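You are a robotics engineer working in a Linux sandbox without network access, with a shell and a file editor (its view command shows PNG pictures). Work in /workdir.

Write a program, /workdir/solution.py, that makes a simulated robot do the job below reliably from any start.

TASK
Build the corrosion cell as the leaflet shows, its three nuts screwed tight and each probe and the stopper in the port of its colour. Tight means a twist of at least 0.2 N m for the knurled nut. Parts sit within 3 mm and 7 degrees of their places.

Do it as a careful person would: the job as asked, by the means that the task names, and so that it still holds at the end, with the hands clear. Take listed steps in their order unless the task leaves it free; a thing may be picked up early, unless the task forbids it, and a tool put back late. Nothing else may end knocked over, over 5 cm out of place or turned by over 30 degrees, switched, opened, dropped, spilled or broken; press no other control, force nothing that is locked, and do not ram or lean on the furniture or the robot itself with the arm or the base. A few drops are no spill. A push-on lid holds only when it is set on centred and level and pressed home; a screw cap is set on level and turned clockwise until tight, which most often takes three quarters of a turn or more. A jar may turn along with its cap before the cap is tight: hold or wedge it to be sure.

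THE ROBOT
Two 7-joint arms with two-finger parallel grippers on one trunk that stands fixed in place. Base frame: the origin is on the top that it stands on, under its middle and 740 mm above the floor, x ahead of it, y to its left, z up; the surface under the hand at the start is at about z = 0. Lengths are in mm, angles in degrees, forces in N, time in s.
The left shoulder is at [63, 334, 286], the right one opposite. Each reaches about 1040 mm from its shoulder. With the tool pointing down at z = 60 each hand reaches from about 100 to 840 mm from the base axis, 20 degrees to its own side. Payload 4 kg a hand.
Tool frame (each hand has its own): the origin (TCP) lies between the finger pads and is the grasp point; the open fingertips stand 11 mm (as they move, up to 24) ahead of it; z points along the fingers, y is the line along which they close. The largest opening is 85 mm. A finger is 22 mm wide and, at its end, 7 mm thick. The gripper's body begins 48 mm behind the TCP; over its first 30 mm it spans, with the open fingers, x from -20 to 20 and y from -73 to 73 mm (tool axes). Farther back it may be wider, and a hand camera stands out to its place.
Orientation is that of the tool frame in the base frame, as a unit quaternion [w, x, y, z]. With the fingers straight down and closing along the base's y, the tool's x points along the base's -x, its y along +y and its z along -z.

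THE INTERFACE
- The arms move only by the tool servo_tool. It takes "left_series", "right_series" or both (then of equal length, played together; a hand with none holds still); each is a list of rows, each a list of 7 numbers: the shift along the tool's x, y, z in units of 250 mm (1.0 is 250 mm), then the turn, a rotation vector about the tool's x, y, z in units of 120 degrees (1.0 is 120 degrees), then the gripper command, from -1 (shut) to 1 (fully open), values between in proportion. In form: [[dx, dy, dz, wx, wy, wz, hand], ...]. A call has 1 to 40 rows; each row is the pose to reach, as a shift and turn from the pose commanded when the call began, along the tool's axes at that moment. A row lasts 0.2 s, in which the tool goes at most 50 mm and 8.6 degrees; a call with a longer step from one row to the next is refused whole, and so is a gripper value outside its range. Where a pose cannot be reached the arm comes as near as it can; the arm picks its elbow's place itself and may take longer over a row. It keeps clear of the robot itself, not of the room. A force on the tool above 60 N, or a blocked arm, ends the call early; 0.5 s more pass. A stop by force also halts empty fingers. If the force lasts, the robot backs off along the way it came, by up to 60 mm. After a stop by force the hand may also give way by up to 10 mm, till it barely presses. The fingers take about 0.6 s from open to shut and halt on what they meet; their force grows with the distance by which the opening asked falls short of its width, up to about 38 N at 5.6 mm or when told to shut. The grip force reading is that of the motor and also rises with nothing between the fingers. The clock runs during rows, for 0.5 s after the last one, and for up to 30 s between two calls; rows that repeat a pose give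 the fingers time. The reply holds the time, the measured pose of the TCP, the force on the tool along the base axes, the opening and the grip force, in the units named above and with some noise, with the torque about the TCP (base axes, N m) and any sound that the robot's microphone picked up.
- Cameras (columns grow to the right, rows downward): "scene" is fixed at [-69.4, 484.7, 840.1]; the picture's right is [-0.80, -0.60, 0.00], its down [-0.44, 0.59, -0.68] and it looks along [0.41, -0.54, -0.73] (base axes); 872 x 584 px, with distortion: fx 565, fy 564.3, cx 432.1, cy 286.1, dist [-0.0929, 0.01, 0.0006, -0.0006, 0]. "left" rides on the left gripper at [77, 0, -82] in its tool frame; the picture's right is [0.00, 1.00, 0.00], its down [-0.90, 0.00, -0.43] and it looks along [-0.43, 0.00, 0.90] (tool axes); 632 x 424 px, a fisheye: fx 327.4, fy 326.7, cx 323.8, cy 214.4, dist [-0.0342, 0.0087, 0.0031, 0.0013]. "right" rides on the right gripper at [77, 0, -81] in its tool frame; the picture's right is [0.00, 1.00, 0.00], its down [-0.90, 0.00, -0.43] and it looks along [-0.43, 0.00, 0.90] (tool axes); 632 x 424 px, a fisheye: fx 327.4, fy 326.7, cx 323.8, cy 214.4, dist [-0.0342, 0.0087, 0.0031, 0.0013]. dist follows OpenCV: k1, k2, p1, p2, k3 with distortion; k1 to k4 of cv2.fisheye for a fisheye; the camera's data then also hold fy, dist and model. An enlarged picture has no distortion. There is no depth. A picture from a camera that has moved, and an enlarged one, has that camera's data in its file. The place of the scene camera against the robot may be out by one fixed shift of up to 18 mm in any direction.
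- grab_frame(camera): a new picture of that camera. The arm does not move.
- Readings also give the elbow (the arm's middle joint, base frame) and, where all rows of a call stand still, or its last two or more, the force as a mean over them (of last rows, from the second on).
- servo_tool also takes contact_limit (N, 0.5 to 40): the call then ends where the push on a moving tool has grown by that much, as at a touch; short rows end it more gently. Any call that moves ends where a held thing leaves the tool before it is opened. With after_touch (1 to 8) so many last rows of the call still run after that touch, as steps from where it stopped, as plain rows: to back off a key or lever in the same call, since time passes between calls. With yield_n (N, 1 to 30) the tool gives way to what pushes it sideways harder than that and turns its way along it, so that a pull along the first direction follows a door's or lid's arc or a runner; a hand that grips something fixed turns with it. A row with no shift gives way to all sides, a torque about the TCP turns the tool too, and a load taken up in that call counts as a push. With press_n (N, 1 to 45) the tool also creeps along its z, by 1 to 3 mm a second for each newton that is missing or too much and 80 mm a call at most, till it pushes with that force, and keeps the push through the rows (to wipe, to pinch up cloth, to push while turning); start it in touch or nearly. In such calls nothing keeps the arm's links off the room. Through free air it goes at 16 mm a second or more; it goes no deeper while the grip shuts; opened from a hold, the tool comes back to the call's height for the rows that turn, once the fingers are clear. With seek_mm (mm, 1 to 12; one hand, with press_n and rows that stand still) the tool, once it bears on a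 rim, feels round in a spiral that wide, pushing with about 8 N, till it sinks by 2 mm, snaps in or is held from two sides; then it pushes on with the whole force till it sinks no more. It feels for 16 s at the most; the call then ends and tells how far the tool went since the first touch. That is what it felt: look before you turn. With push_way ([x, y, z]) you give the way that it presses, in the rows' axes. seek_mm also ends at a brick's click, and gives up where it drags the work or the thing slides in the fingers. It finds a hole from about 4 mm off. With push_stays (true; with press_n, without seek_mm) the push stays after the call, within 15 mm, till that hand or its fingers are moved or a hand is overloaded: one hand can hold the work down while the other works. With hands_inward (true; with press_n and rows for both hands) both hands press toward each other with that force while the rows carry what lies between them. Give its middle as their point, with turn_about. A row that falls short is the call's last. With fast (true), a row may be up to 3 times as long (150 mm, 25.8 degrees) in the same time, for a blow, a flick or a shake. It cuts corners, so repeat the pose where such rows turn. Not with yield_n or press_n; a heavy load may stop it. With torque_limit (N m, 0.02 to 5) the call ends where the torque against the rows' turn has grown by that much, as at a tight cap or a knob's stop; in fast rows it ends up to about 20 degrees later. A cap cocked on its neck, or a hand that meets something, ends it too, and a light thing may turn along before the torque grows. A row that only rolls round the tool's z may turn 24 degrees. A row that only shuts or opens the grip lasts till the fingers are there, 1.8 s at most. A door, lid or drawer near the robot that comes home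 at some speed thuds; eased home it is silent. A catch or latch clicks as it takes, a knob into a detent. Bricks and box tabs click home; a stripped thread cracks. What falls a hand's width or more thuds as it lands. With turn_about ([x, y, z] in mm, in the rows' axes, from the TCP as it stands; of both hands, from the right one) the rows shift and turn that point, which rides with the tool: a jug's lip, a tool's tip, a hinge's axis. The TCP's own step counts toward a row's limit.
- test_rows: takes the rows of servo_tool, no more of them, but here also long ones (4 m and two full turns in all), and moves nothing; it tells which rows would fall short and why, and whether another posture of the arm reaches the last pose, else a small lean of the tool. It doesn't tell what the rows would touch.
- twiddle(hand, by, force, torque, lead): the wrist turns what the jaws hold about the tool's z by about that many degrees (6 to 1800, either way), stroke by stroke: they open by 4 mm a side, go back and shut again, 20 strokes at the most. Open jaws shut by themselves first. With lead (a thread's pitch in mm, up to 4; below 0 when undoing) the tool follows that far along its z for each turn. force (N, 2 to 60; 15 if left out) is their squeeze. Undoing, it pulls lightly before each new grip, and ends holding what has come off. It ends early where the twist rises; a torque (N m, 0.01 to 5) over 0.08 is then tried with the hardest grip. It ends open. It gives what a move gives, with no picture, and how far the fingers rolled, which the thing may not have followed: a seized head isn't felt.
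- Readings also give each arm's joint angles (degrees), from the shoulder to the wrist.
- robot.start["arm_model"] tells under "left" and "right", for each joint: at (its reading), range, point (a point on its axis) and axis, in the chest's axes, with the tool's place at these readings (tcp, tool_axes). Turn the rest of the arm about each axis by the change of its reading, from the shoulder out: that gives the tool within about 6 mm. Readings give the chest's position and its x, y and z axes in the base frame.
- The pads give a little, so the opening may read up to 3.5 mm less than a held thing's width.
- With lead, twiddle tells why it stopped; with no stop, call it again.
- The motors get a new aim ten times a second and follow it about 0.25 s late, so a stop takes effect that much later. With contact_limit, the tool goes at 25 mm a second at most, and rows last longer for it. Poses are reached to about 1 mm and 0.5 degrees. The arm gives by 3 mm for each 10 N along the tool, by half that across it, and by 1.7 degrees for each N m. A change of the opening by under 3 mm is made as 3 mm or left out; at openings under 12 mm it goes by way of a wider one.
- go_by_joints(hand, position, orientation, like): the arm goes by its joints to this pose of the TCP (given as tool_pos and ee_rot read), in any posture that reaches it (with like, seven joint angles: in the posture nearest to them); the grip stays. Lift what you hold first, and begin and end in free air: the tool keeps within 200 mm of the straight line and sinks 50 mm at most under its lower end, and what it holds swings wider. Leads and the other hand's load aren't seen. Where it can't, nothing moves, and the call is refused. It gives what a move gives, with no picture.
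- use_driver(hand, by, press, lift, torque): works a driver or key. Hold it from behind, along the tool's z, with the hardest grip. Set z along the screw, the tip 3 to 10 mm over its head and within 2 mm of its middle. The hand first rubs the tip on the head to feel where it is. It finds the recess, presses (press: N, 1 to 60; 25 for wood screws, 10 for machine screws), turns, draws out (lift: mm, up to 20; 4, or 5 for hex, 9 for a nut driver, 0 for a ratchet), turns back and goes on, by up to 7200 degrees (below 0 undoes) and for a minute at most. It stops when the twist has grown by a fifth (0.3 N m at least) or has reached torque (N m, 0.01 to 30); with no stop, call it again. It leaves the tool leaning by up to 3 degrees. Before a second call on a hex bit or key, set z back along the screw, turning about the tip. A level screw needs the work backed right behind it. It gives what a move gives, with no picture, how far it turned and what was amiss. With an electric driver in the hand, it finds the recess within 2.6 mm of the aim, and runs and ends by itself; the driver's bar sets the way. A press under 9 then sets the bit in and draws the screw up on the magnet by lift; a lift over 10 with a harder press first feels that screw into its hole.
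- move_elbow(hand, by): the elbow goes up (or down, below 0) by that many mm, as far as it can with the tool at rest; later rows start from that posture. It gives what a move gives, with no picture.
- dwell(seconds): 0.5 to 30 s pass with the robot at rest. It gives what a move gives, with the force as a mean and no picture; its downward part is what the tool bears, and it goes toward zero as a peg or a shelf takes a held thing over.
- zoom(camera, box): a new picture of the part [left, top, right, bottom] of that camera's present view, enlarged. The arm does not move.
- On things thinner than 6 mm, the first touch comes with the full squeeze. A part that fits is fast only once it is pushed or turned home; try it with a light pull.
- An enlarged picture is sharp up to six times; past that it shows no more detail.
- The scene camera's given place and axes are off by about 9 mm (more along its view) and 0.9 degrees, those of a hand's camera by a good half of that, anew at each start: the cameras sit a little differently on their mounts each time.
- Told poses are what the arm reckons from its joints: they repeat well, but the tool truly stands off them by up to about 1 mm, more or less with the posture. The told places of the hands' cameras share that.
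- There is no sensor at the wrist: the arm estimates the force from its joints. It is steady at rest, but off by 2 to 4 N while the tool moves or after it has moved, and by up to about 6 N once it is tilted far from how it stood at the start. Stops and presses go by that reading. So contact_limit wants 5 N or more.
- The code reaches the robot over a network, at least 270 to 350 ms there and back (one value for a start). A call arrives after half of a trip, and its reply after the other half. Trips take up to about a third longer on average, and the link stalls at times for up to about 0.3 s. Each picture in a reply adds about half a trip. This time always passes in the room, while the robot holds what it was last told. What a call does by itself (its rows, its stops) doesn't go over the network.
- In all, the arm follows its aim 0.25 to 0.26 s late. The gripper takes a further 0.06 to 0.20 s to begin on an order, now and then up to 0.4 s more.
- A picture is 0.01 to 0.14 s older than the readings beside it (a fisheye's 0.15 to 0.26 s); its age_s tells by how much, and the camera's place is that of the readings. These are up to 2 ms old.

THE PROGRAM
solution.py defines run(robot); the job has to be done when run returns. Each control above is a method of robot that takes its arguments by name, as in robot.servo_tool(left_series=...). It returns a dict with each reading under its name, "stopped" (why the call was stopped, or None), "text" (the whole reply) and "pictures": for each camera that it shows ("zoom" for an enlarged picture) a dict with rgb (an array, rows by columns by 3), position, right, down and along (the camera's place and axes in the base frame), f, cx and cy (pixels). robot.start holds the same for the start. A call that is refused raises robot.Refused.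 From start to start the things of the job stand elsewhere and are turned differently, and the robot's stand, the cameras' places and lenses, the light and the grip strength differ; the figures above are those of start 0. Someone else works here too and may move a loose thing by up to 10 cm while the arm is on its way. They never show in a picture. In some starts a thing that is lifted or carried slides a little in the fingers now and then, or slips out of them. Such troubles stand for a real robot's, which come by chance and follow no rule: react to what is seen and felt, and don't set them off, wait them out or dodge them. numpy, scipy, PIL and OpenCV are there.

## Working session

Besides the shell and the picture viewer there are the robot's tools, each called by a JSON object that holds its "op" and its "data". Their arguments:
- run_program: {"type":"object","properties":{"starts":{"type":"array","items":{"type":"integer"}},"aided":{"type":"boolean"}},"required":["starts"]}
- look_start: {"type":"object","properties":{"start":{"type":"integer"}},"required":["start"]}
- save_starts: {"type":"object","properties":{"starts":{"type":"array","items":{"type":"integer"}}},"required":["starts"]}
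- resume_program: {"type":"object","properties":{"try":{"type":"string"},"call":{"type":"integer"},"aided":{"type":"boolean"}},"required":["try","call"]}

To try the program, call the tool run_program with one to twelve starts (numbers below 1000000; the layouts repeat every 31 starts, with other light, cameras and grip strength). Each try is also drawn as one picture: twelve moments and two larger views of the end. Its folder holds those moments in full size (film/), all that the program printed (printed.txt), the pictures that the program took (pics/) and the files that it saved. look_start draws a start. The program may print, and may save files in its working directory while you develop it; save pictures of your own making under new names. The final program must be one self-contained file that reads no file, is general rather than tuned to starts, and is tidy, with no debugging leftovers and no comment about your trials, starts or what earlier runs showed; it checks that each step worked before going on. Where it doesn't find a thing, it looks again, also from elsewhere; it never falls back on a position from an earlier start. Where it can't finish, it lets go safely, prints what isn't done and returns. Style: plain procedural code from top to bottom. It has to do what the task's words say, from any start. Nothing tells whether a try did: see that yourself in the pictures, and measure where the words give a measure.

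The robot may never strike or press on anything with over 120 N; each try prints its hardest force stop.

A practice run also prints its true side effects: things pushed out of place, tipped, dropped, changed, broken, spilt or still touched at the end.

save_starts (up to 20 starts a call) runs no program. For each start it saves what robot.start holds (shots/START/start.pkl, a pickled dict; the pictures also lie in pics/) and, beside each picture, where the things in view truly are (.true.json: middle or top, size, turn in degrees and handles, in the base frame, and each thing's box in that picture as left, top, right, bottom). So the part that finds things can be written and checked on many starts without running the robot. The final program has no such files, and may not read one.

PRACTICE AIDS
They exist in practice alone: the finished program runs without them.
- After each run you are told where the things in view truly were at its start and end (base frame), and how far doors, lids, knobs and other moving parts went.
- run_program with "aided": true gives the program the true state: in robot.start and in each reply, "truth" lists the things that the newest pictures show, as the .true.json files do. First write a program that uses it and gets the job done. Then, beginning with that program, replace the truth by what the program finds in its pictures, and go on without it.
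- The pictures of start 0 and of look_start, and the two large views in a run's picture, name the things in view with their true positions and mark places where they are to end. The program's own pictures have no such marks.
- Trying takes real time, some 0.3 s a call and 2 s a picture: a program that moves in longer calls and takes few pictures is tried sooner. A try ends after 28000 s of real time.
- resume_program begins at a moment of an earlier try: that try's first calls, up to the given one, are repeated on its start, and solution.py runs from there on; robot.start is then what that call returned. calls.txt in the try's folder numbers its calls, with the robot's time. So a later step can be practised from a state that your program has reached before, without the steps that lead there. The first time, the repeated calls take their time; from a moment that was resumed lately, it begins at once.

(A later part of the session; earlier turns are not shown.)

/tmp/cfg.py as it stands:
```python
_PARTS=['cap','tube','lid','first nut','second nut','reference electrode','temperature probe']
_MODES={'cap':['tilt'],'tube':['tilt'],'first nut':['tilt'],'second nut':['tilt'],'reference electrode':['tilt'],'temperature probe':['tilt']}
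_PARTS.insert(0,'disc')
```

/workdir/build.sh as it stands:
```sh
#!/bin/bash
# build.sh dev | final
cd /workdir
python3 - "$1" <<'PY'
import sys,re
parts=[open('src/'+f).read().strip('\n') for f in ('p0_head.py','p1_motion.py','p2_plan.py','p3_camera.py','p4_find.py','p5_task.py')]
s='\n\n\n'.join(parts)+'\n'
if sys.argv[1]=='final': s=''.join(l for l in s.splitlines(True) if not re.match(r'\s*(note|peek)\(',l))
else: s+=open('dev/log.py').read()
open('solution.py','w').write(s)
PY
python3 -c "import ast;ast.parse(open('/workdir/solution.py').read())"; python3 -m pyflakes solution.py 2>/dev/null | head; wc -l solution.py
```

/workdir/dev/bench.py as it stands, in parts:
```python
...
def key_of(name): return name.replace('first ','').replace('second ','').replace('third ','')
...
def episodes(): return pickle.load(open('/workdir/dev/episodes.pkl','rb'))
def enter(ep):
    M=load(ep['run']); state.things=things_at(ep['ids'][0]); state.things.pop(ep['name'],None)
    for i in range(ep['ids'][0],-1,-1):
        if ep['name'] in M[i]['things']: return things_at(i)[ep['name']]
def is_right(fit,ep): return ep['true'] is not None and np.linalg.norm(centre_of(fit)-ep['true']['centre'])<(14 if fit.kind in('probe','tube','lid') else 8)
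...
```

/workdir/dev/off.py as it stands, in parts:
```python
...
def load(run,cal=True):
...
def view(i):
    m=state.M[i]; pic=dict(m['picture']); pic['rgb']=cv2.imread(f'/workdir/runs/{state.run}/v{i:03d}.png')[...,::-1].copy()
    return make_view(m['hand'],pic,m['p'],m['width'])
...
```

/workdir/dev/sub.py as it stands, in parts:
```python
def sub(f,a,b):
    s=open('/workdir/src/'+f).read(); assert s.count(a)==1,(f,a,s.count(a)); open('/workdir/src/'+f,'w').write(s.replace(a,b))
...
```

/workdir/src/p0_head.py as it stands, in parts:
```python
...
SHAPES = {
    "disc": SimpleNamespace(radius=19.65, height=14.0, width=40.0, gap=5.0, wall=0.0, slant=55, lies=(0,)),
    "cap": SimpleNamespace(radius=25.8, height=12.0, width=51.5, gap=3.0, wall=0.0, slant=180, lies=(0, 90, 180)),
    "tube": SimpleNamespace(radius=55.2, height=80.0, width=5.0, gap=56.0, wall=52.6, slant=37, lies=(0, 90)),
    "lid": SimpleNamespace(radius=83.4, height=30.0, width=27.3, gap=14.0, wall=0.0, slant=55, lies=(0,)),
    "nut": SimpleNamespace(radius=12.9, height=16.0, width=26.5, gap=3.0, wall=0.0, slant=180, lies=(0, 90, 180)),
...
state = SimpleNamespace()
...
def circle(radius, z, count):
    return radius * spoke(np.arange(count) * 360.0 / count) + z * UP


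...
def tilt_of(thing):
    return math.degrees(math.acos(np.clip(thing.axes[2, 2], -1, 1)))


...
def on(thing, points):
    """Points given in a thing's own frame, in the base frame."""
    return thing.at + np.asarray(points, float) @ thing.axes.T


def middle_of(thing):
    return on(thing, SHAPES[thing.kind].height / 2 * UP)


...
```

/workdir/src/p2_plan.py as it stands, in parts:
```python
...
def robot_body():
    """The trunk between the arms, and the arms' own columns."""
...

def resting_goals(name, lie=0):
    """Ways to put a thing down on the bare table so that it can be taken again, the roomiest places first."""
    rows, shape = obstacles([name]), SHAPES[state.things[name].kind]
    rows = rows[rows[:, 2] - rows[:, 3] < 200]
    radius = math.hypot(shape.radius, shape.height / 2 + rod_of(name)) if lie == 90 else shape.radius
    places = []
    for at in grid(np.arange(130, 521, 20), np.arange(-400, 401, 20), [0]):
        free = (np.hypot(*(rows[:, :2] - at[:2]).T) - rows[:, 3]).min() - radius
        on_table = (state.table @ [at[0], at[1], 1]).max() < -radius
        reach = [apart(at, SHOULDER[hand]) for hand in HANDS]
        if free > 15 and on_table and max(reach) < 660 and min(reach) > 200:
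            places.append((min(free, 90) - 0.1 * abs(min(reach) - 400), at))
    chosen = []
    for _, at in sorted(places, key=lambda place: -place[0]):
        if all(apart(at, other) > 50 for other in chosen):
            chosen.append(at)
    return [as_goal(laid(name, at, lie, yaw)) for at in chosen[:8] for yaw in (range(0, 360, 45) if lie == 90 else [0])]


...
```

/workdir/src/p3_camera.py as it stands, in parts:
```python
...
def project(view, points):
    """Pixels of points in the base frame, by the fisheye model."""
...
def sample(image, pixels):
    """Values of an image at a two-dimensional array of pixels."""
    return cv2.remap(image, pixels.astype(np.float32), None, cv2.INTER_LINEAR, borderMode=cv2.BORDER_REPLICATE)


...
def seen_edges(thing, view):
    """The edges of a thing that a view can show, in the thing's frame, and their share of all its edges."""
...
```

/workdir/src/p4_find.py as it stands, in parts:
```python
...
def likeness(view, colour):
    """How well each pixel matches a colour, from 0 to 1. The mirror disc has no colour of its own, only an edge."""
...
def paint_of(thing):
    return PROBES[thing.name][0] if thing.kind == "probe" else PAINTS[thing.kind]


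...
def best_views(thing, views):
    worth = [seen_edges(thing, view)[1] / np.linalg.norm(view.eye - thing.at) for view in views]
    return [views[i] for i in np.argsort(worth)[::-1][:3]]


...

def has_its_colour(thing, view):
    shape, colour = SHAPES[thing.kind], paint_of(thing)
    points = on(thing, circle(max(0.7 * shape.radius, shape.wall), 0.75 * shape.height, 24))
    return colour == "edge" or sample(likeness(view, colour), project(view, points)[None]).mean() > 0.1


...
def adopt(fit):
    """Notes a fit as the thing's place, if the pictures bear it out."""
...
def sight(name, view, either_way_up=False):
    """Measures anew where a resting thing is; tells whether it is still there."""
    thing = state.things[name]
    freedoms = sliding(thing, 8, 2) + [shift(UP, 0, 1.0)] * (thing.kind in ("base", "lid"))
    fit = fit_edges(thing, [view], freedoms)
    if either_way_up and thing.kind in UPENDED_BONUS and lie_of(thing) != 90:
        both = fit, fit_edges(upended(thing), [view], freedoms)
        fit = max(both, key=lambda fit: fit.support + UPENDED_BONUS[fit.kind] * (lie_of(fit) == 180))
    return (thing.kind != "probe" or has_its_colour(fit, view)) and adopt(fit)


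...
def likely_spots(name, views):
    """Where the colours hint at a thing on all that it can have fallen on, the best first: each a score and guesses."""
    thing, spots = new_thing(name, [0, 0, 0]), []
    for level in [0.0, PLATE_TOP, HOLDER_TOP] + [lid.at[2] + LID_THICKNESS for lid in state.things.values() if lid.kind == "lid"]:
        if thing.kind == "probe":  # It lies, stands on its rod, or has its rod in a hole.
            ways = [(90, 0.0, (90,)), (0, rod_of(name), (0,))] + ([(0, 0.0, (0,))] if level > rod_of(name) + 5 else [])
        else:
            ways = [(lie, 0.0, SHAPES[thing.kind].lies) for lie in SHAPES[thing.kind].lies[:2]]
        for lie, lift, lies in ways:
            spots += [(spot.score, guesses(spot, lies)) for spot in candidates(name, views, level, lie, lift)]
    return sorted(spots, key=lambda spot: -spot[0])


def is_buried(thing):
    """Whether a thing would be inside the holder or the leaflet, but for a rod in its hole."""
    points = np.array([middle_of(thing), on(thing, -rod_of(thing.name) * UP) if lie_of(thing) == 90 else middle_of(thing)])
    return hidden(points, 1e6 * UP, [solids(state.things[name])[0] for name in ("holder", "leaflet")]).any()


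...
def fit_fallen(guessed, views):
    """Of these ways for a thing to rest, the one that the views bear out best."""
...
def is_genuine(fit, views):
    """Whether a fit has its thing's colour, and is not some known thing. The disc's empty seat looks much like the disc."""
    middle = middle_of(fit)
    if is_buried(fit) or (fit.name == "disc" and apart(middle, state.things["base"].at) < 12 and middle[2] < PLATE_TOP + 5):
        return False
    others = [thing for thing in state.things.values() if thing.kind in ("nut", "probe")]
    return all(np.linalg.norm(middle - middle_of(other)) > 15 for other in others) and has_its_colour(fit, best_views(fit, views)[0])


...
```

```bash
cd /workdir && export OMP_NUM_THREADS=1 && ./build.sh dev && head -50 dev/t_dry.py && (timeout 560 python3 dev/t_dry.py 0 1 2 3 4 5 6 7 8 9 > /tmp/dry_a.txt 2>&1 & timeout 560 python3 dev/t_dry.py 10 11 12 13 14 15 16 17 18 19 > /tmp/dry_b.txt 2>&1; wait); tail -n 30 /tmp/dry_a.txt /tmp/dry_b.txt | cut -c1-220
```

```text
1866 solution.py
# dry run of the task logic with a kinematic stand-in for the robot and perfect sight
import sys,time,pickle,os,re,json,glob
for f in ('p0_head.py','p1_motion.py','p2_plan.py','p3_camera.py','p4_find.py','p5_task.py'): exec(compile(open('/workdir/src/'+f).read(),f,'exec'))
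_src=open('/workdir/dev/p4_aided_old.py').read(); exec(_src[:_src.index('def is_table')].replace("new_thing('nut',c)","new_thing(NUTS[0],c)").replace("new_thing('probe',c+rod*UP)","new_thing([n for n in PROBES if n.endswith(k)][0],c+rod*UP)"))
def truth_things(s):
    seen=[]
    for f in glob.glob(f'/workdir/shots/{s}/**/*.true.json',recursive=True):
        t=json.load(open(f)); seen+=_things_from(t['things'] if isinstance(t,dict) else t)
    out={}
    for k,t in seen:
        if any(apart(t.at,o.at)<5 and o.kind==t.kind for o in out.values()): continue
        names=[n for n in (NUTS if k=='nut' else [n for n in PROBES if n.endswith(k)] if t.kind=='probe' else [k]) if n not in out]
        if names: t.name=names[0]; out[names[0]]=t
    return out
class Fake:
    class Refused(Exception): pass
    def __init__(s):
        s.pose={h:around(h,0,350,400) for h in HANDS}; s.w=dict.fromkeys(HANDS,85.); s.t=0; s.start=s.reply(); s.n=0
    def reply(s):
        r={'clock':s.t,'stopped':None,'text':''}
        for h in HANDS:
            x,y,z,w=Rotation.from_matrix(s.pose[h][1]).as_quat(); r.update({h+'_tool_pos':list(s.pose[h][0]),h+'_ee_rot':[w,x,y,z],h+'_width':s.w[h],h+'_grasp_force':20,h+'_torque':[0,0,0.3*(len(state.studs)==3 and thread_left(list(state.studs)[-1])<0.2) if hasattr(state,'studs') else 0]})
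        return r
    def servo_tool(s,left_series=None,right_series=None,contact_limit=None,torque_limit=None,**k):
        h='left' if left_series else 'right'; rows=np.array(left_series or right_series); p,R=s.pose[h]; assert len(rows)<=40
        d=np.diff(np.vstack([np.zeros(7),rows]),axis=0); assert np.linalg.norm(d[:,:3],axis=1).max()*250<=50,d
        for r in d: assert np.linalg.norm(r[3:6])*120<=(8.6 if np.abs(r[[0,1,3,4]]).max()>1e-9 else 24),r
        r=rows[-1]; s.pose[h]=(p+R@r[:3]*250-(R[:,2]*3 if contact_limit in(8,) else 0),R@turn(r[3:6],120)); s.w[h]=(r[6]+1)*42.5 if r[6]>-1 else (PLAN[0].width if PLAN[0] and PLAN[0].makeshift else SHAPES[state.things[CUR[0]].kind].width); s.t+=0.2*len(rows)+1; s.n+=1
        for r in rows:
            q=(p+R@r[:3]*250,R@turn(r[3:6],120)); dist=np.linalg.norm(q[0]-WRIST_TO_TCP*q[1][:,2]-SHOULDER[h]); j=posture(h,*q)
            if j[5]<-15: j[4],j[6]=180-abs(j[4]),180-abs(j[6])
            if not 255<dist<725 or abs(j[5])>115 or abs(j[6])>170 or abs(j[4])>165: W.add((sys._getframe(4).f_code.co_name if sys._getframe(3).f_code.co_name=='move' else sys._getframe(3).f_code.co_name,int(round(dist,-1)),*[int(round(v,-1)) for v in j[4:]]))
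        return {**s.reply(),'stopped':'torque' if torque_limit else None}
    def go_by_joints(s,hand,position,orientation,like):
        w,x,y,z=orientation; s.pose[hand]=(np.array(position),Rotation.from_quat([x,y,z,w]).as_matrix()); s.t+=4; s.n+=1; return s.reply()
    def test_rows(s,**k): return {'text':''}
PLAN=[None]; CUR=['disc']; W=set()
def note(*a):
    if len(a)>1 and isinstance(a[1],str) and a[1] in state.things: CUR[0]=a[1]
    if a[0]=='plan' and (a[2].lean or a[2].cost>35): L.append('<%s %s %d %d %.0f>'%(a[1][:7],a[2].hand[0],a[2].lean,a[2].take,a[2].cost))
    if a[0]=='carry' and a[2]-a[3]/50>4: L.append('%s c%.1f z%.0f b%.0f%s'%(a[1][:7],a[2]-a[3]/50,*a[3:5],' late'*int(a[5]!=a[6])))
def look(h): return None
def sight(*a,**k): return True
sight_held=sight_height=stands_in_port=sight
def find_again(name,hand):
    t=state.things[name]; t.at,t.axes=PLAN[0].goal.at.copy(),PLAN[0].goal.axes
def survey():
    state.things=truth_things(S); assert len(state.things)==16,sorted(state.things)
    feet=[rows[rows[:,2]<25] for rows in [robot_body(),*map(body,state.things.values())]]; state.table=ConvexHull(np.vstack(feet)[:,:2]).equations
if __name__=='__main__':
==> /tmp/dry_a.txt <==
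0 8s cpu, 1110s 400 calls <third n r 35 -40 42> 
1 10s cpu, 1133s 411 calls <cap l 15 80 24>|cap c6.4 z162 b0|<third n l 15 0 22> 
2 9s cpu, 1134s 419 calls <disc r -15 120 26>|<cap l 8 0 17>|<third n l 8 -100 14> 
3 9s cpu, 1117s 407 calls <third n l 8 30 18>|<first n r 25 -70 35>|<port st r 8 -50 28> 
4 28s cpu, 1117s 400 calls <third n r -55 90 159>|third n c7.2 z224 b0|<first g r 8 20 18>|<second  r 8 -20 26>|<port st l -8 -100 21>|<gas tub l -15 -80 27> {('take', 330, -20, 50, -180), ('take', 370, -10, 60, 180), ('
5 6s cpu, 1078s 393 calls <cap l 8 40 16> 
6 7s cpu, 1074s 391 calls <cap l 35 90 43>|cap c4.6 z161 b140 
7 7s cpu, 1088s 394 calls <disc l 35 50 48> 
8 8s cpu, 1056s 381 calls disc c11.3 z153 b-70 late 
9 6s cpu, 1068s 383 calls  

==> /tmp/dry_b.txt <==
10 7s cpu, 1110s 401 calls <disc r 8 -140 16>|<second  r 8 -20 28>|<tempera r 8 0 19> 
11 9s cpu, 1216s 452 calls  
12 11s cpu, 1112s 401 calls <first n l 25 -20 38>|<second  r 8 -30 26>|second  c4.2 z277 b140 
13 8s cpu, 1103s 398 calls <second  l 8 40 18> 
14 9s cpu, 1089s 400 calls <third n l 8 0 15>|<second  l -8 -150 34> 
15 8s cpu, 1091s 395 calls <cap l 35 50 39> 
16 7s cpu, 1088s 395 calls <cap l 15 40 27> 
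17 8s cpu, 1123s 410 calls <disc l 15 40 20>|<first n l 8 -20 21> 
18 8s cpu, 1115s 409 calls <disc r 15 10 24>|<cap l 15 -110 29> 
19 6s cpu, 1096s 395 calls <cap l 8 10 19> 
```

```bash
cd /workdir && export OMP_NUM_THREADS=1 && grep '^4 ' /tmp/dry_a.txt; sed 's#/workdir/src/#/workdir/dev/src_020/#' dev/t_dry.py > /tmp/t_dry20.py; ls dev/src_020; timeout 500 python3 /tmp/t_dry20.py 4 6 7 15 | cut -c1-400; sed -n 50,70p dev/t_dry.py; ls runs | grep _start | grep -E "start(4|35|66|97|128)$"
```

```text
4 28s cpu, 1117s 400 calls <third n r -55 90 159>|third n c7.2 z224 b0|<first g r 8 20 18>|<second  r 8 -20 26>|<port st l -8 -100 21>|<gas tub l -15 -80 27> {('take', 330, -20, 50, -180), ('take', 370, -10, 60, 180), ('take', 380, -10, 70, 180), ('carry', 260, 160, -30, 170), ('take', 320, -20, 50, -180), ('carry', 260, 180, -30, 180), ('set_opening', 320, -20, 50, -180), ('carry', 410, -10, 90, 170), ('travel', 400, -10, 70, 180), ('take', 350, -20, 60, 180), ('carry', 400, -10, 90, 170), ('take', 390, -10, 70, 180), ('take', 340, -20, 60, 180), ('carry', 390, -10, 80, 170), ('travel', 380, -10, 70, 170), ('take', 360, -10, 60, 180), ('take', 340, -20, 50, -180), ('carry', 400, -10, 80, 170), ('travel', 370, -10, 70, 170), ('take', 350, -10, 60, 180), ('carry', 390, -10, 70, 180)}
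p0_head.py
p1_motion.py
p2_plan.py
p3_camera.py
p4_find.py
p5_task.py
4 26s cpu, 1117s 400 calls <third n r -55 90 159>|third n c7.2 z224 b0|<first g r 8 20 18>|<second  r 8 -20 26>|<port st l -8 -100 21>|<gas tub l -8 -80 30> {('take', 380, -10, 70, 180), ('carry', 260, 160, -30, 170), ('travel', 370, -10, 70, 170), ('carry', 260, 180, -30, 180), ('carry', 410, -10, 90, 170), ('take', 350, -10, 60, 180), ('take', 370, -10, 60, 180), ('take', 360, -10, 60, 180), ('t
6 7s cpu, 1082s 393 calls <cap l 35 90 43>|cap c4.6 z161 b140 
7 7s cpu, 1087s 393 calls <disc l 35 50 49> 
15 8s cpu, 1101s 398 calls <cap l 35 50 40> 
if __name__=='__main__':
  for S in map(int,sys.argv[1:]):
    L=[]; W=set(); t0=time.time(); r=Fake()
    try: run(r)
    except AssertionError as e: print('ASSERT',str(e)[:300])
    print(S,'%.0fs cpu, %.0fs %d calls'%(time.time()-t0,r.t,r.n),'|'.join(L),W or '',flush=True)
014_start4
019_start97
```

```bash
cd /workdir && cat dev/t_close.py dev/bench.py dev/drop.py dev/cfg.py | cut -c1-260
```

```text
# close stage on the logged episodes: all views, at the candidate next to the truth and at the other spots that were visited
from bench import *
E=episodes(); R={}
for f in glob.glob('/tmp/rough_*.pkl'): R.update(pickle.load(open(f,'rb')))
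for k in map(int,sys.argv[1:]):
    ep=E[k]; enter(ep); views=[view(i) for i in ep['ids'][:9]]; out=[]
    for r in sorted(R[k],key=lambda r:-r['score']*r['fit'].support**2*r['fit'].count**.5*(0.2+r['gen']))[:3]:
        f=fit_fallen(r['g'],views); out.append('%s%s t%d %.2f/%d %s e%.0f'%('*'*int(is_right(f,ep)),middle_of(f).round().astype(int).tolist(),tilt_of(f),f.support,f.count,'GN'[not is_genuine(f,views)],evidence(f)))
    print(k,ep['name'][:9],ep['true']['centre'],ep['true']['tilt'],'|',' | '.join(out),flush=True)
# episodes of find_again from the logs: run, name, view ids, truth
import sys,glob,re,pickle; sys.path.insert(0,'/workdir/dev')
from off import *
def centre_of(t):
    if t.kind=='probe': return on(t,((26 if t.name=='port stopper' else 34)-rod_of(t.name))/2*UP)
    if t.kind=='lid': return on(t,[0,8.8,15])
    return middle_of(t)
def key_of(name): return name.replace('first ','').replace('second ','').replace('third ','')
def matches(t,name): return t['name'].endswith(key_of(name)) and (name in PROBES or t['name']!='gas tube')
def collect():
    out=[]
    for d in sorted(glob.glob('/workdir/runs/0[12][0-9]_start*')):
        run=d.split('/')[-1]
        if run<'014' or not os.path.exists(d+'/meta.pkl'): continue
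        M=load(run); ep=None; eps=[]
        for l in open(d+'/log.txt'):
            m=re.match(r'## \S+ \S+ (\S+) ?(.*)',l)
            if m and m[1]=='find_again': ep=dict(run=run,name=m[2].strip(),ids=[]); eps.append(ep)
            elif m and m[1] in('found','failed','plan','end','take'): ep=None
            elif ep is not None and l.startswith('   view'): ep['ids'].append(int(l.split()[1]))
        for ep in eps:
            name,ids=ep['name'],ep['ids']
            if not ids or name=='base': continue
            known=[centre_of(t) for n,t in things_at(ids[0]).items() if n!=name and key_of(n)==key_of(name)]
            c=[t for i in ids[::-1] for t in M[i]['truth'] or [] if matches(t,name) and all(np.linalg.norm(np.array(t['centre'])-k)>9 for k in known)]
            ep['true']=c[0] if c else None
            ep['kinds']=''.join('S' if M[i]['tag'][0]=='survey' else 'O' if M[i]['tag'][0]=='cal' and M[i]['tag'][2]==330 else 'c' for i in ids)
            if len(out)<1 or sum(o['run']==run and o['name']==name for o in out)<4: out.append(ep)
    pickle.dump(out,open('/workdir/dev/episodes.pkl','wb')); return out
def episodes(): return pickle.load(open('/workdir/dev/episodes.pkl','rb'))
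def enter(ep):
    M=load(ep['run']); state.things=things_at(ep['ids'][0]); state.things.pop(ep['name'],None)
    for i in range(ep['ids'][0],-1,-1):
        if ep['name'] in M[i]['things']: return things_at(i)[ep['name']]
def is_right(fit,ep): return ep['true'] is not None and np.linalg.norm(centre_of(fit)-ep['true']['centre'])<(14 if fit.kind in('probe','tube','lid') else 8)
if __name__=='__main__':
    E=collect(); import collections
    print(len(E),collections.Counter((key_of(e['name']),e['true'] is not None) for e in E))
    print([(k,e['run'][:3]+e['run'][9:],e['name'][:9],e['kinds'][:12]) for k,e in enumerate(E) if e['true'] is None])

_carry=carry; _DROPPED=set(); _RNG=[None]; _T=[0]
def _truth_of(name,near):
    th=new_thing(name,near); key={'probe':name.replace('first ','').replace('second ','')}.get(th.kind,th.kind)
    c=[t for t in TRUTH[0] or [] if t['name'].endswith(key) and (th.kind=='probe' or t['name']!='gas tube')]
    return [(t['centre'],t['tilt']) for t in sorted(c,key=lambda t:apart(t['centre'],near))[:1]]
def carry(name,plan):
    if name in _DROPPED or not plan.goal.seat or name not in _MODES: return _carry(name,plan)
    _DROPPED.add(name); rng=_RNG[0]; mode=rng.choice(_MODES[name]); hand=plan.hand; thing=state.things[name]
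    if mode=='route':
        (p0,R0),(p,R)=state.aim[hand],pose_for(plan); p=p+max(plan.goal.entry+50,110-plan.goal.at[2])*UP
        way=plan_route(name,plan,(p,R),R0,R,0.0); move(hand,*way.first,step=25); poses=route(hand,state.aim[hand],way.end,way.bow)
        play(hand,poses[:max(1,int(len(poses)*rng.uniform(0.15,1.0)))])
    else:
        goals=[g for g in resting_goals(name)[:5] if 330<apart(g.at,SHOULDER[hand])<600] or resting_goals(name); goal=goals[rng.integers(len(goals))]
        goal.at=goal.at+(rod_of(name)-40*(name in PROBES))*UP; goal.entry=0
        _carry(name,SimpleNamespace(**{**vars(plan),'goal':goal,'leave':bearing(goal.at-SHOULDER[hand])})); p,R=state.aim[hand]
        lean={'tube':-70,'probe':-25}.get(thing.kind,-75 if mode=='tilt' else -85); move(hand,p+25*UP,R); move(hand,p+(25 if name in('tube',*PROBES) else -25)*UP,tool_axes(heading_of(R),lean))
    if opening(hand)>2: set_opening(hand,85)
    ask('dwell',seconds=2); note('dropped',name,mode); print(name,mode,end=': ')
    return False
_find_again=find_again
def find_again(name,hand):
    _find_again(name,hand); t=state.things[name]
    if t.kind in SHAPES: print('found',middle_of(t).round().tolist(),round(tilt_of(t)),'%.2f'%t.support,'true',_truth_of(name,t.at),end='; ')
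_plan_move=plan_move
def plan_move(*a):
    if state.now['clock']>_T[0]+800: raise Unfinished('clock')
    return _plan_move(*a)
def run(robot):
    _set_truth(robot.start); begin(robot)
    try:
        survey(); _RNG[0]=np.random.default_rng(int(state.things['base'].at[0]*10))
        for name in _PARTS:
            _T[0]=state.now['clock']
            if _T[0]>2200: break
            if name in NUTS: state.studs[name]=STUD_BEARINGS[NUTS.index(name)]
            try: fit_part(name); print('ok',name,round(state.now['clock']-_T[0]))
            except Unfinished as e:
                print('FAILED',name,e); note('failed',name,str(e)); clear_hands()
                if name in ('disc','tube','lid'): break
    except Exception:
        traceback.print_exc(file=_LOG); _LOG.flush(); print('CRASH')
    note('end')
_PARTS=['tube','lid','reference electrode','first graphite electrode','port stopper','temperature probe','first nut']
_MODES={'tube':['tilt','tilt','route'],'reference electrode':['route'],'first graphite electrode':['route'],'port stopper':['route'],'temperature probe':['route'],'first nut':['route']}
```

```bash
cd /workdir/dev && export OMP_NUM_THREADS=1 && cat > t_176.py <<'EOF'
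from bench import *
E=episodes(); R={}
for f in glob.glob('/tmp/rough_*.pkl'): R.update(pickle.load(open(f,'rb')))
for k in map(int,sys.argv[1:]):
    ep=E[k]; enter(ep); views=[view(i) for i in ep['ids'][:9]]
    print(k,ep['run'],ep['name'],ep['true']['centre'],ep['true']['tilt'],ep['ids'][:12],ep['kinds'][:14])
    for r in sorted(R[k],key=lambda r:-r['score']*r['fit'].support**2*r['fit'].count**.5*(0.2+r['gen']))[:3]:
        f=fit_fallen(r['g'],views); v=best_views(f,views)
        sh,col=SHAPES[f.kind],paint_of(f); pts=on(f,circle(max(0.7*sh.radius,sh.wall),0.75*sh.height,24))
        print('  ','*'*int(is_right(f,ep)),middle_of(f).round(),round(tilt_of(f)),'%.2f'%f.support,f.count,'buried',is_buried(f),'near',[ (n,round(np.linalg.norm(middle_of(f)-middle_of(o)))) for n,o in state.things.items() if o.kind in('nut','probe') and np.linalg.norm(middle_of(f)-middle_of(o))<30],'col',[round(float(sample(likeness(w,col),project(w,pts)[None]).mean()),2) for w in v],[views.index(w) for w in v])
EOF
ls /tmp/rough_*; timeout 500 python3 t_176.py 176 150 138 159
```

```text
/tmp/rough_probe_0.pkl
/tmp/rough_probe_1.pkl
/tmp/rough_small_0.pkl
/tmp/rough_small_1.pkl
176 020_start140 first nut [484.0, -31.0, 14.0] 90 [102, 103, 104, 105, 106, 107, 108, 109, 110, 111, 112, 113] OOOccccccSSSSSTraceback (most recent call last):
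  File "/workdir/dev/t_176.py", line 10, in <module>
    print('  ','*'*int(is_right(f,ep)),middle_of(f).round(),round(tilt_of(f)),'%.2f'%f.support,f.count,'buried',is_buried(f),'near',[ (n,round(np.linalg.norm(middle_of(f)-middle_of(o)))) for n,o in state.things.items() if o.kind in('nut','probe') and np.linalg.norm(middle_of(f)-middle_of(o))<30],'col',[round(float(sample(likeness(w,col),project(w,pts)[None]).mean()),2) for w in v],[views.index(w) for w in v])
                                                                                                                                                                                                                                                                                                                                                                                                 ~~~~~~~~~~~^^^
ValueError: The truth value of an array with more than one element is ambiguous. Use a.any() or a.all()
```

```bash
cd /workdir/dev && export OMP_NUM_THREADS=1 && sed -i 's/\[views.index(w) for w in v\]/[[id(u) for u in views].index(id(w)) for w in v]/' t_176.py && timeout 500 python3 t_176.py 176 150 138 159
```

```text
176 020_start140 first nut [484.0, -31.0, 14.0] 90 [102, 103, 104, 105, 106, 107, 108, 109, 110, 111, 112, 113] OOOccccccSSSSS
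    [274.  27. 108.] 180 0.60 166 buried False near [] col [0.21, 0.03, 0.0] [0, 2, 8]
    [274.  27. 108.] 180 0.65 120 buried False near [] col [0.21, 0.03, 0.0] [0, 2, 8]
   * [485. -31.  13.] 90 0.64 202 buried False near [('reference electrode', 10)] col [0.49, 0.55, 0.76] [8, 6, 7]
150 020_start132 reference electrode [321.0, -63.0, 152.0] 21 [58, 59, 60, 61, 62, 63, 64, 65, 66, 67, 68, 69] OOOccccccSSSSS
   * [321. -65. 199.] 0 0.41 125 buried False near [] col [0.0, 0.73, 0.45] [6, 0, 2]
    [ 330. -107.   26.] 83 0.44 120 buried False near [] col [0.0, 0.0, 0.0] [3, 6, 8]
    [ 317. -112.    8.] 90 0.37 102 buried False near [] col [0.0, 0.0, 0.0] [3, 6, 4]
138 020_start126 port stopper [254.0, -70.0, 21.0] 0 [142, 143, 144, 145, 146, 147, 148, 149, 150, 151, 152, 153] OOOccccccSSSSS
    [277. 119.  22.] 90 0.27 208 buried False near [] col [0.96, 0.94, 0.02] [5, 3, 4]
    [276. 115.  23.] 95 0.27 178 buried False near [] col [0.95, 0.92, 0.66] [5, 3, 7]
    [745. 286.   8.] 90 0.49 83 buried False near [] col [0.76, 0.9, 0.0] [1, 8, 7]
159 020_start134 port stopper [229.0, -132.0, 21.0] 0 [152, 153, 154, 155, 156, 157, 158, 159, 160] OOOcccccc
    [ 231. -127.    8.] 90 0.33 120 buried False near [] col [0.62, 0.55, 0.53] [3, 5, 4]
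    [ 243. -128.    8.] 90 0.27 111 buried False near [] col [0.57, 0.56, 0.58] [5, 3, 7]
    [202. -76.  22.] 90 0.14 185 buried False near [] col [0.81, 0.83, 0.89] [4, 3, 2]
```

```bash
cd /workdir/dev && export OMP_NUM_THREADS=1 && cat > t_col.py <<'EOF'
from bench import *
E=episodes(); R={}
for f in glob.glob('/tmp/rough_*.pkl'): R.update(pickle.load(open(f,'rb')))
rows=[]
for k in sorted(R)[int(sys.argv[1])::2]:
    ep=E[k]
    if key_of(ep['name'])=='disc': continue
    enter(ep); views=[view(i) for i in ep['ids'][:6]]
    for r in R[k]:
        f=r['fit']
        if f.support<0.4 or is_buried(f): continue
        v=best_views(f,views)
        sh,col=SHAPES[f.kind],paint_of(f); pts=on(f,circle(max(0.7*sh.radius,sh.wall),0.75*sh.height,24))
        rows.append((k,key_of(ep['name']),is_right(f,ep),f.support,[round(float(sample(likeness(w,col),project(w,pts)[None]).mean()),2) for w in v],[round(seen_edges(f,w)[1],2) for w in v],middle_of(f).round()))
pickle.dump(rows,open('/tmp/col_%s.pkl'%sys.argv[1],'wb'))
EOF
(timeout 550 python3 t_col.py 0 & timeout 550 python3 t_col.py 1; wait); python3 - <<'EOF'
import pickle,numpy as np
rows=pickle.load(open('/tmp/col_0.pkl','rb'))+pickle.load(open('/tmp/col_1.pkl','rb'))
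for nm,fn in (('first',lambda c:c[0]>0.1),('mean',lambda c:np.mean(c)>0.1),('median',lambda c:np.median(c)>0.1),('mean.15',lambda c:np.mean(c)>0.15)):
    print(nm,'true kept',sum(fn(r[4]) for r in rows if r[2]),'/',sum(r[2] for r in rows),'false kept',sum(fn(r[4]) for r in rows if not r[2]),'/',sum(not r[2] for r in rows))
for r in rows:
    if r[2] and np.median(r[4])<0.15: print(r)
EOF
```

```text
first true kept 134 / 135 false kept 205 / 264
mean true kept 134 / 135 false kept 210 / 264
median true kept 134 / 135 false kept 195 / 264
mean.15 true kept 134 / 135 false kept 199 / 264
(143, 'port stopper', np.True_, 0.4139242172241211, [0.09, 0.0, 0.0], [np.float64(1.0), np.float64(1.0), np.float64(0.87)], array([317.,  61., 129.]))
(142, 'graphite electrode', np.True_, 0.7371037602424622, [0.74, 0.01, 0.13], [np.float64(1.0), np.float64(0.77), np.float64(0.66)], array([357.,  -3.,  10.]))
```

```bash
cd /workdir && python3 - <<'EOF'
import sys; sys.path.insert(0,'dev')
from sub import sub
sub('p4_find.py','''def has_its_colour(thing, view):
    shape, colour = SHAPES[thing.kind], paint_of(thing)
    points = on(thing, circle(max(0.7 * shape.radius, shape.wall), 0.75 * shape.height, 24))
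    return colour == "edge" or sample(likeness(view, colour), project(view, points)[None]).mean() > 0.1
''','''def has_its_colour(thing, views):
    shape, colour = SHAPES[thing.kind], paint_of(thing)
    points = on(thing, circle(max(0.7 * shape.radius, shape.wall), 0.75 * shape.height, 24))
    return colour == "edge" or np.median([sample(likeness(view, colour), project(view, points)[None]).mean() for view in views]) > 0.1
''')
sub('p4_find.py','has_its_colour(fit, view)) and adopt(fit)','has_its_colour(fit, [view])) and adopt(fit)')
sub('p4_find.py','has_its_colour(fit, best_views(fit, views)[0])','has_its_colour(fit, best_views(fit, views))')
sub('p4_find.py','''    return sorted(spots, key=lambda spot: -spot[0])
''','''    return sorted([spot for spot in spots if off_table(spot[1][0].at) < 180], key=lambda spot: -spot[0])
''')
sub('p2_plan.py','''        on_table = (state.table @ [at[0], at[1], 1]).max() < -radius
''','')
sub('p2_plan.py','if free > 15 and on_table and','if free > 15 and off_table(at) < -radius and')
sub('p2_plan.py','''def resting_goals(name, lie=0):''','''def off_table(at):
    """How far a place lies outside that part of the table on which the kit and the robot stand."""
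    return (state.table @ [at[0], at[1], 1]).max()


def resting_goals(name, lie=0):''')
EOF
grep -n "state.table\b" dev/off.py; ./build.sh dev; python3 dev/lint.py | grep -v "unused local"; export OMP_NUM_THREADS=1; sed -n 1,30p dev/t_fall.py | cut -c1-200; timeout 400 python3 dev/t_dry.py 2 8 | cut -c1-200
```

```text
1870 solution.py
unused globals []
# dry run of the recovery planning with random fallen poses
exec(open('/workdir/dev/t_dry.py').read().split("if __name__")[0])
def note(*a):
    if len(a)>1 and isinstance(a[1],str) and a[1] in state.things: CUR[0]=a[1]
    if a[0]=='plan': PLAN[0]=a[2]; L.append('<%s %d>%d c%.0f%s>'%(a[2].hand[0],a[2].lean,a[2].lean+a[2].tip,a[2].cost,'S'*a[2].goal.seat+('E%d,%d'%(a[2].skew,a[2].along) if a[2].makeshift else '')))
    assert len(L)<9,'LOOP'
    if a[0]=='carry' and a[2]-a[3]/50>6: L.append('c%.1f z%.0f'%(a[2]-a[3]/50,a[3]))
ORDER=['disc','cap','tube','lid',*NUTS,*PROBES]
def setup(name,rng):
    survey()
    for n,s in zip(NUTS,STUD_BEARINGS): state.studs[n]=s
    for n in ORDER[:ORDER.index(name)]:
        t=state.things[n]; g=seat_of(n); t.at=g.at-6*UP*(n in NUTS); t.axes=g.axes; t.in_port=n in PROBES; state.cell.append(n)
    start=state.things[name].at; rows=obstacles([name]); rows=rows[rows[:,2]-rows[:,3]<125]
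    for _ in range(999):
        at=level_with(start+(seat_of(name).at-start)*rng.uniform()+rng.normal(0,45,3),0); lie=rng.choice(SHAPES[state.things[name].kind].lies[1:])
        t=laid(name,at,lie,rng.uniform(0,360)); sh=SHAPES[t.kind]
        pts=on(t,np.vstack([drum(sh.radius,0,sh.height,12),np.outer(np.linspace(0,-rod_of(name),8),UP)]))
        if (np.linalg.norm(pts[:,None,:2]-rows[None,:,:2],axis=2)-rows[:,3]).min()>8: state.things[name]=t; return t,(np.linalg.norm(middle_of(t)[:2]-rows[:,:2],axis=1)-rows[:,3]).min()
if __name__=='__main__':
  for S in map(int,sys.argv[2:]):
    rng=np.random.default_rng(S)
    for name in ('cap','tube',NUTS[1],NUTS[2],'reference electrode','first graphite electrode','port stopper','temperature probe','gas tube'):
        if not re.search(sys.argv[1],name): continue
        L=[]; W=set(); t0=time.time(); r=Fake(); begin(r); t,free=setup(name,rng); s=f'{S} {name[:8]} {t.at.round()} {lie_of(t)} free {free:.0f}'
        try: fit_part(name)
        except (Unfinished,AssertionError) as e: L.append('FAIL '+str(e)[:60])
        print(s,'%.0fs'%(time.time()-t0),' '.join(L),str(sorted(W)[:2]) if W else '',flush=True)
2 8s cpu, 1134s 419 calls <disc r -15 120 26>|<cap l 8 0 17>|<third n l 8 -100 14> 
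8 8s cpu, 1056s 381 calls disc c11.3 z153 b-70 late 
```

```bash
cd /workdir && python3 - <<'EOF'
s=open('dev/bench.py').read()
s=s.replace("state.things.pop(ep['name'],None)\n","state.things.pop(ep['name'],None)\n    state.table=ConvexHull(np.vstack([r[r[:,2]<25] for r in [robot_body(),*map(body,state.things.values())]])[:,:2]).equations\n")
open('dev/bench.py','w').write(s)
EOF
cp -r src dev/src_021; ./build.sh dev
```

```text
1870 solution.py
```

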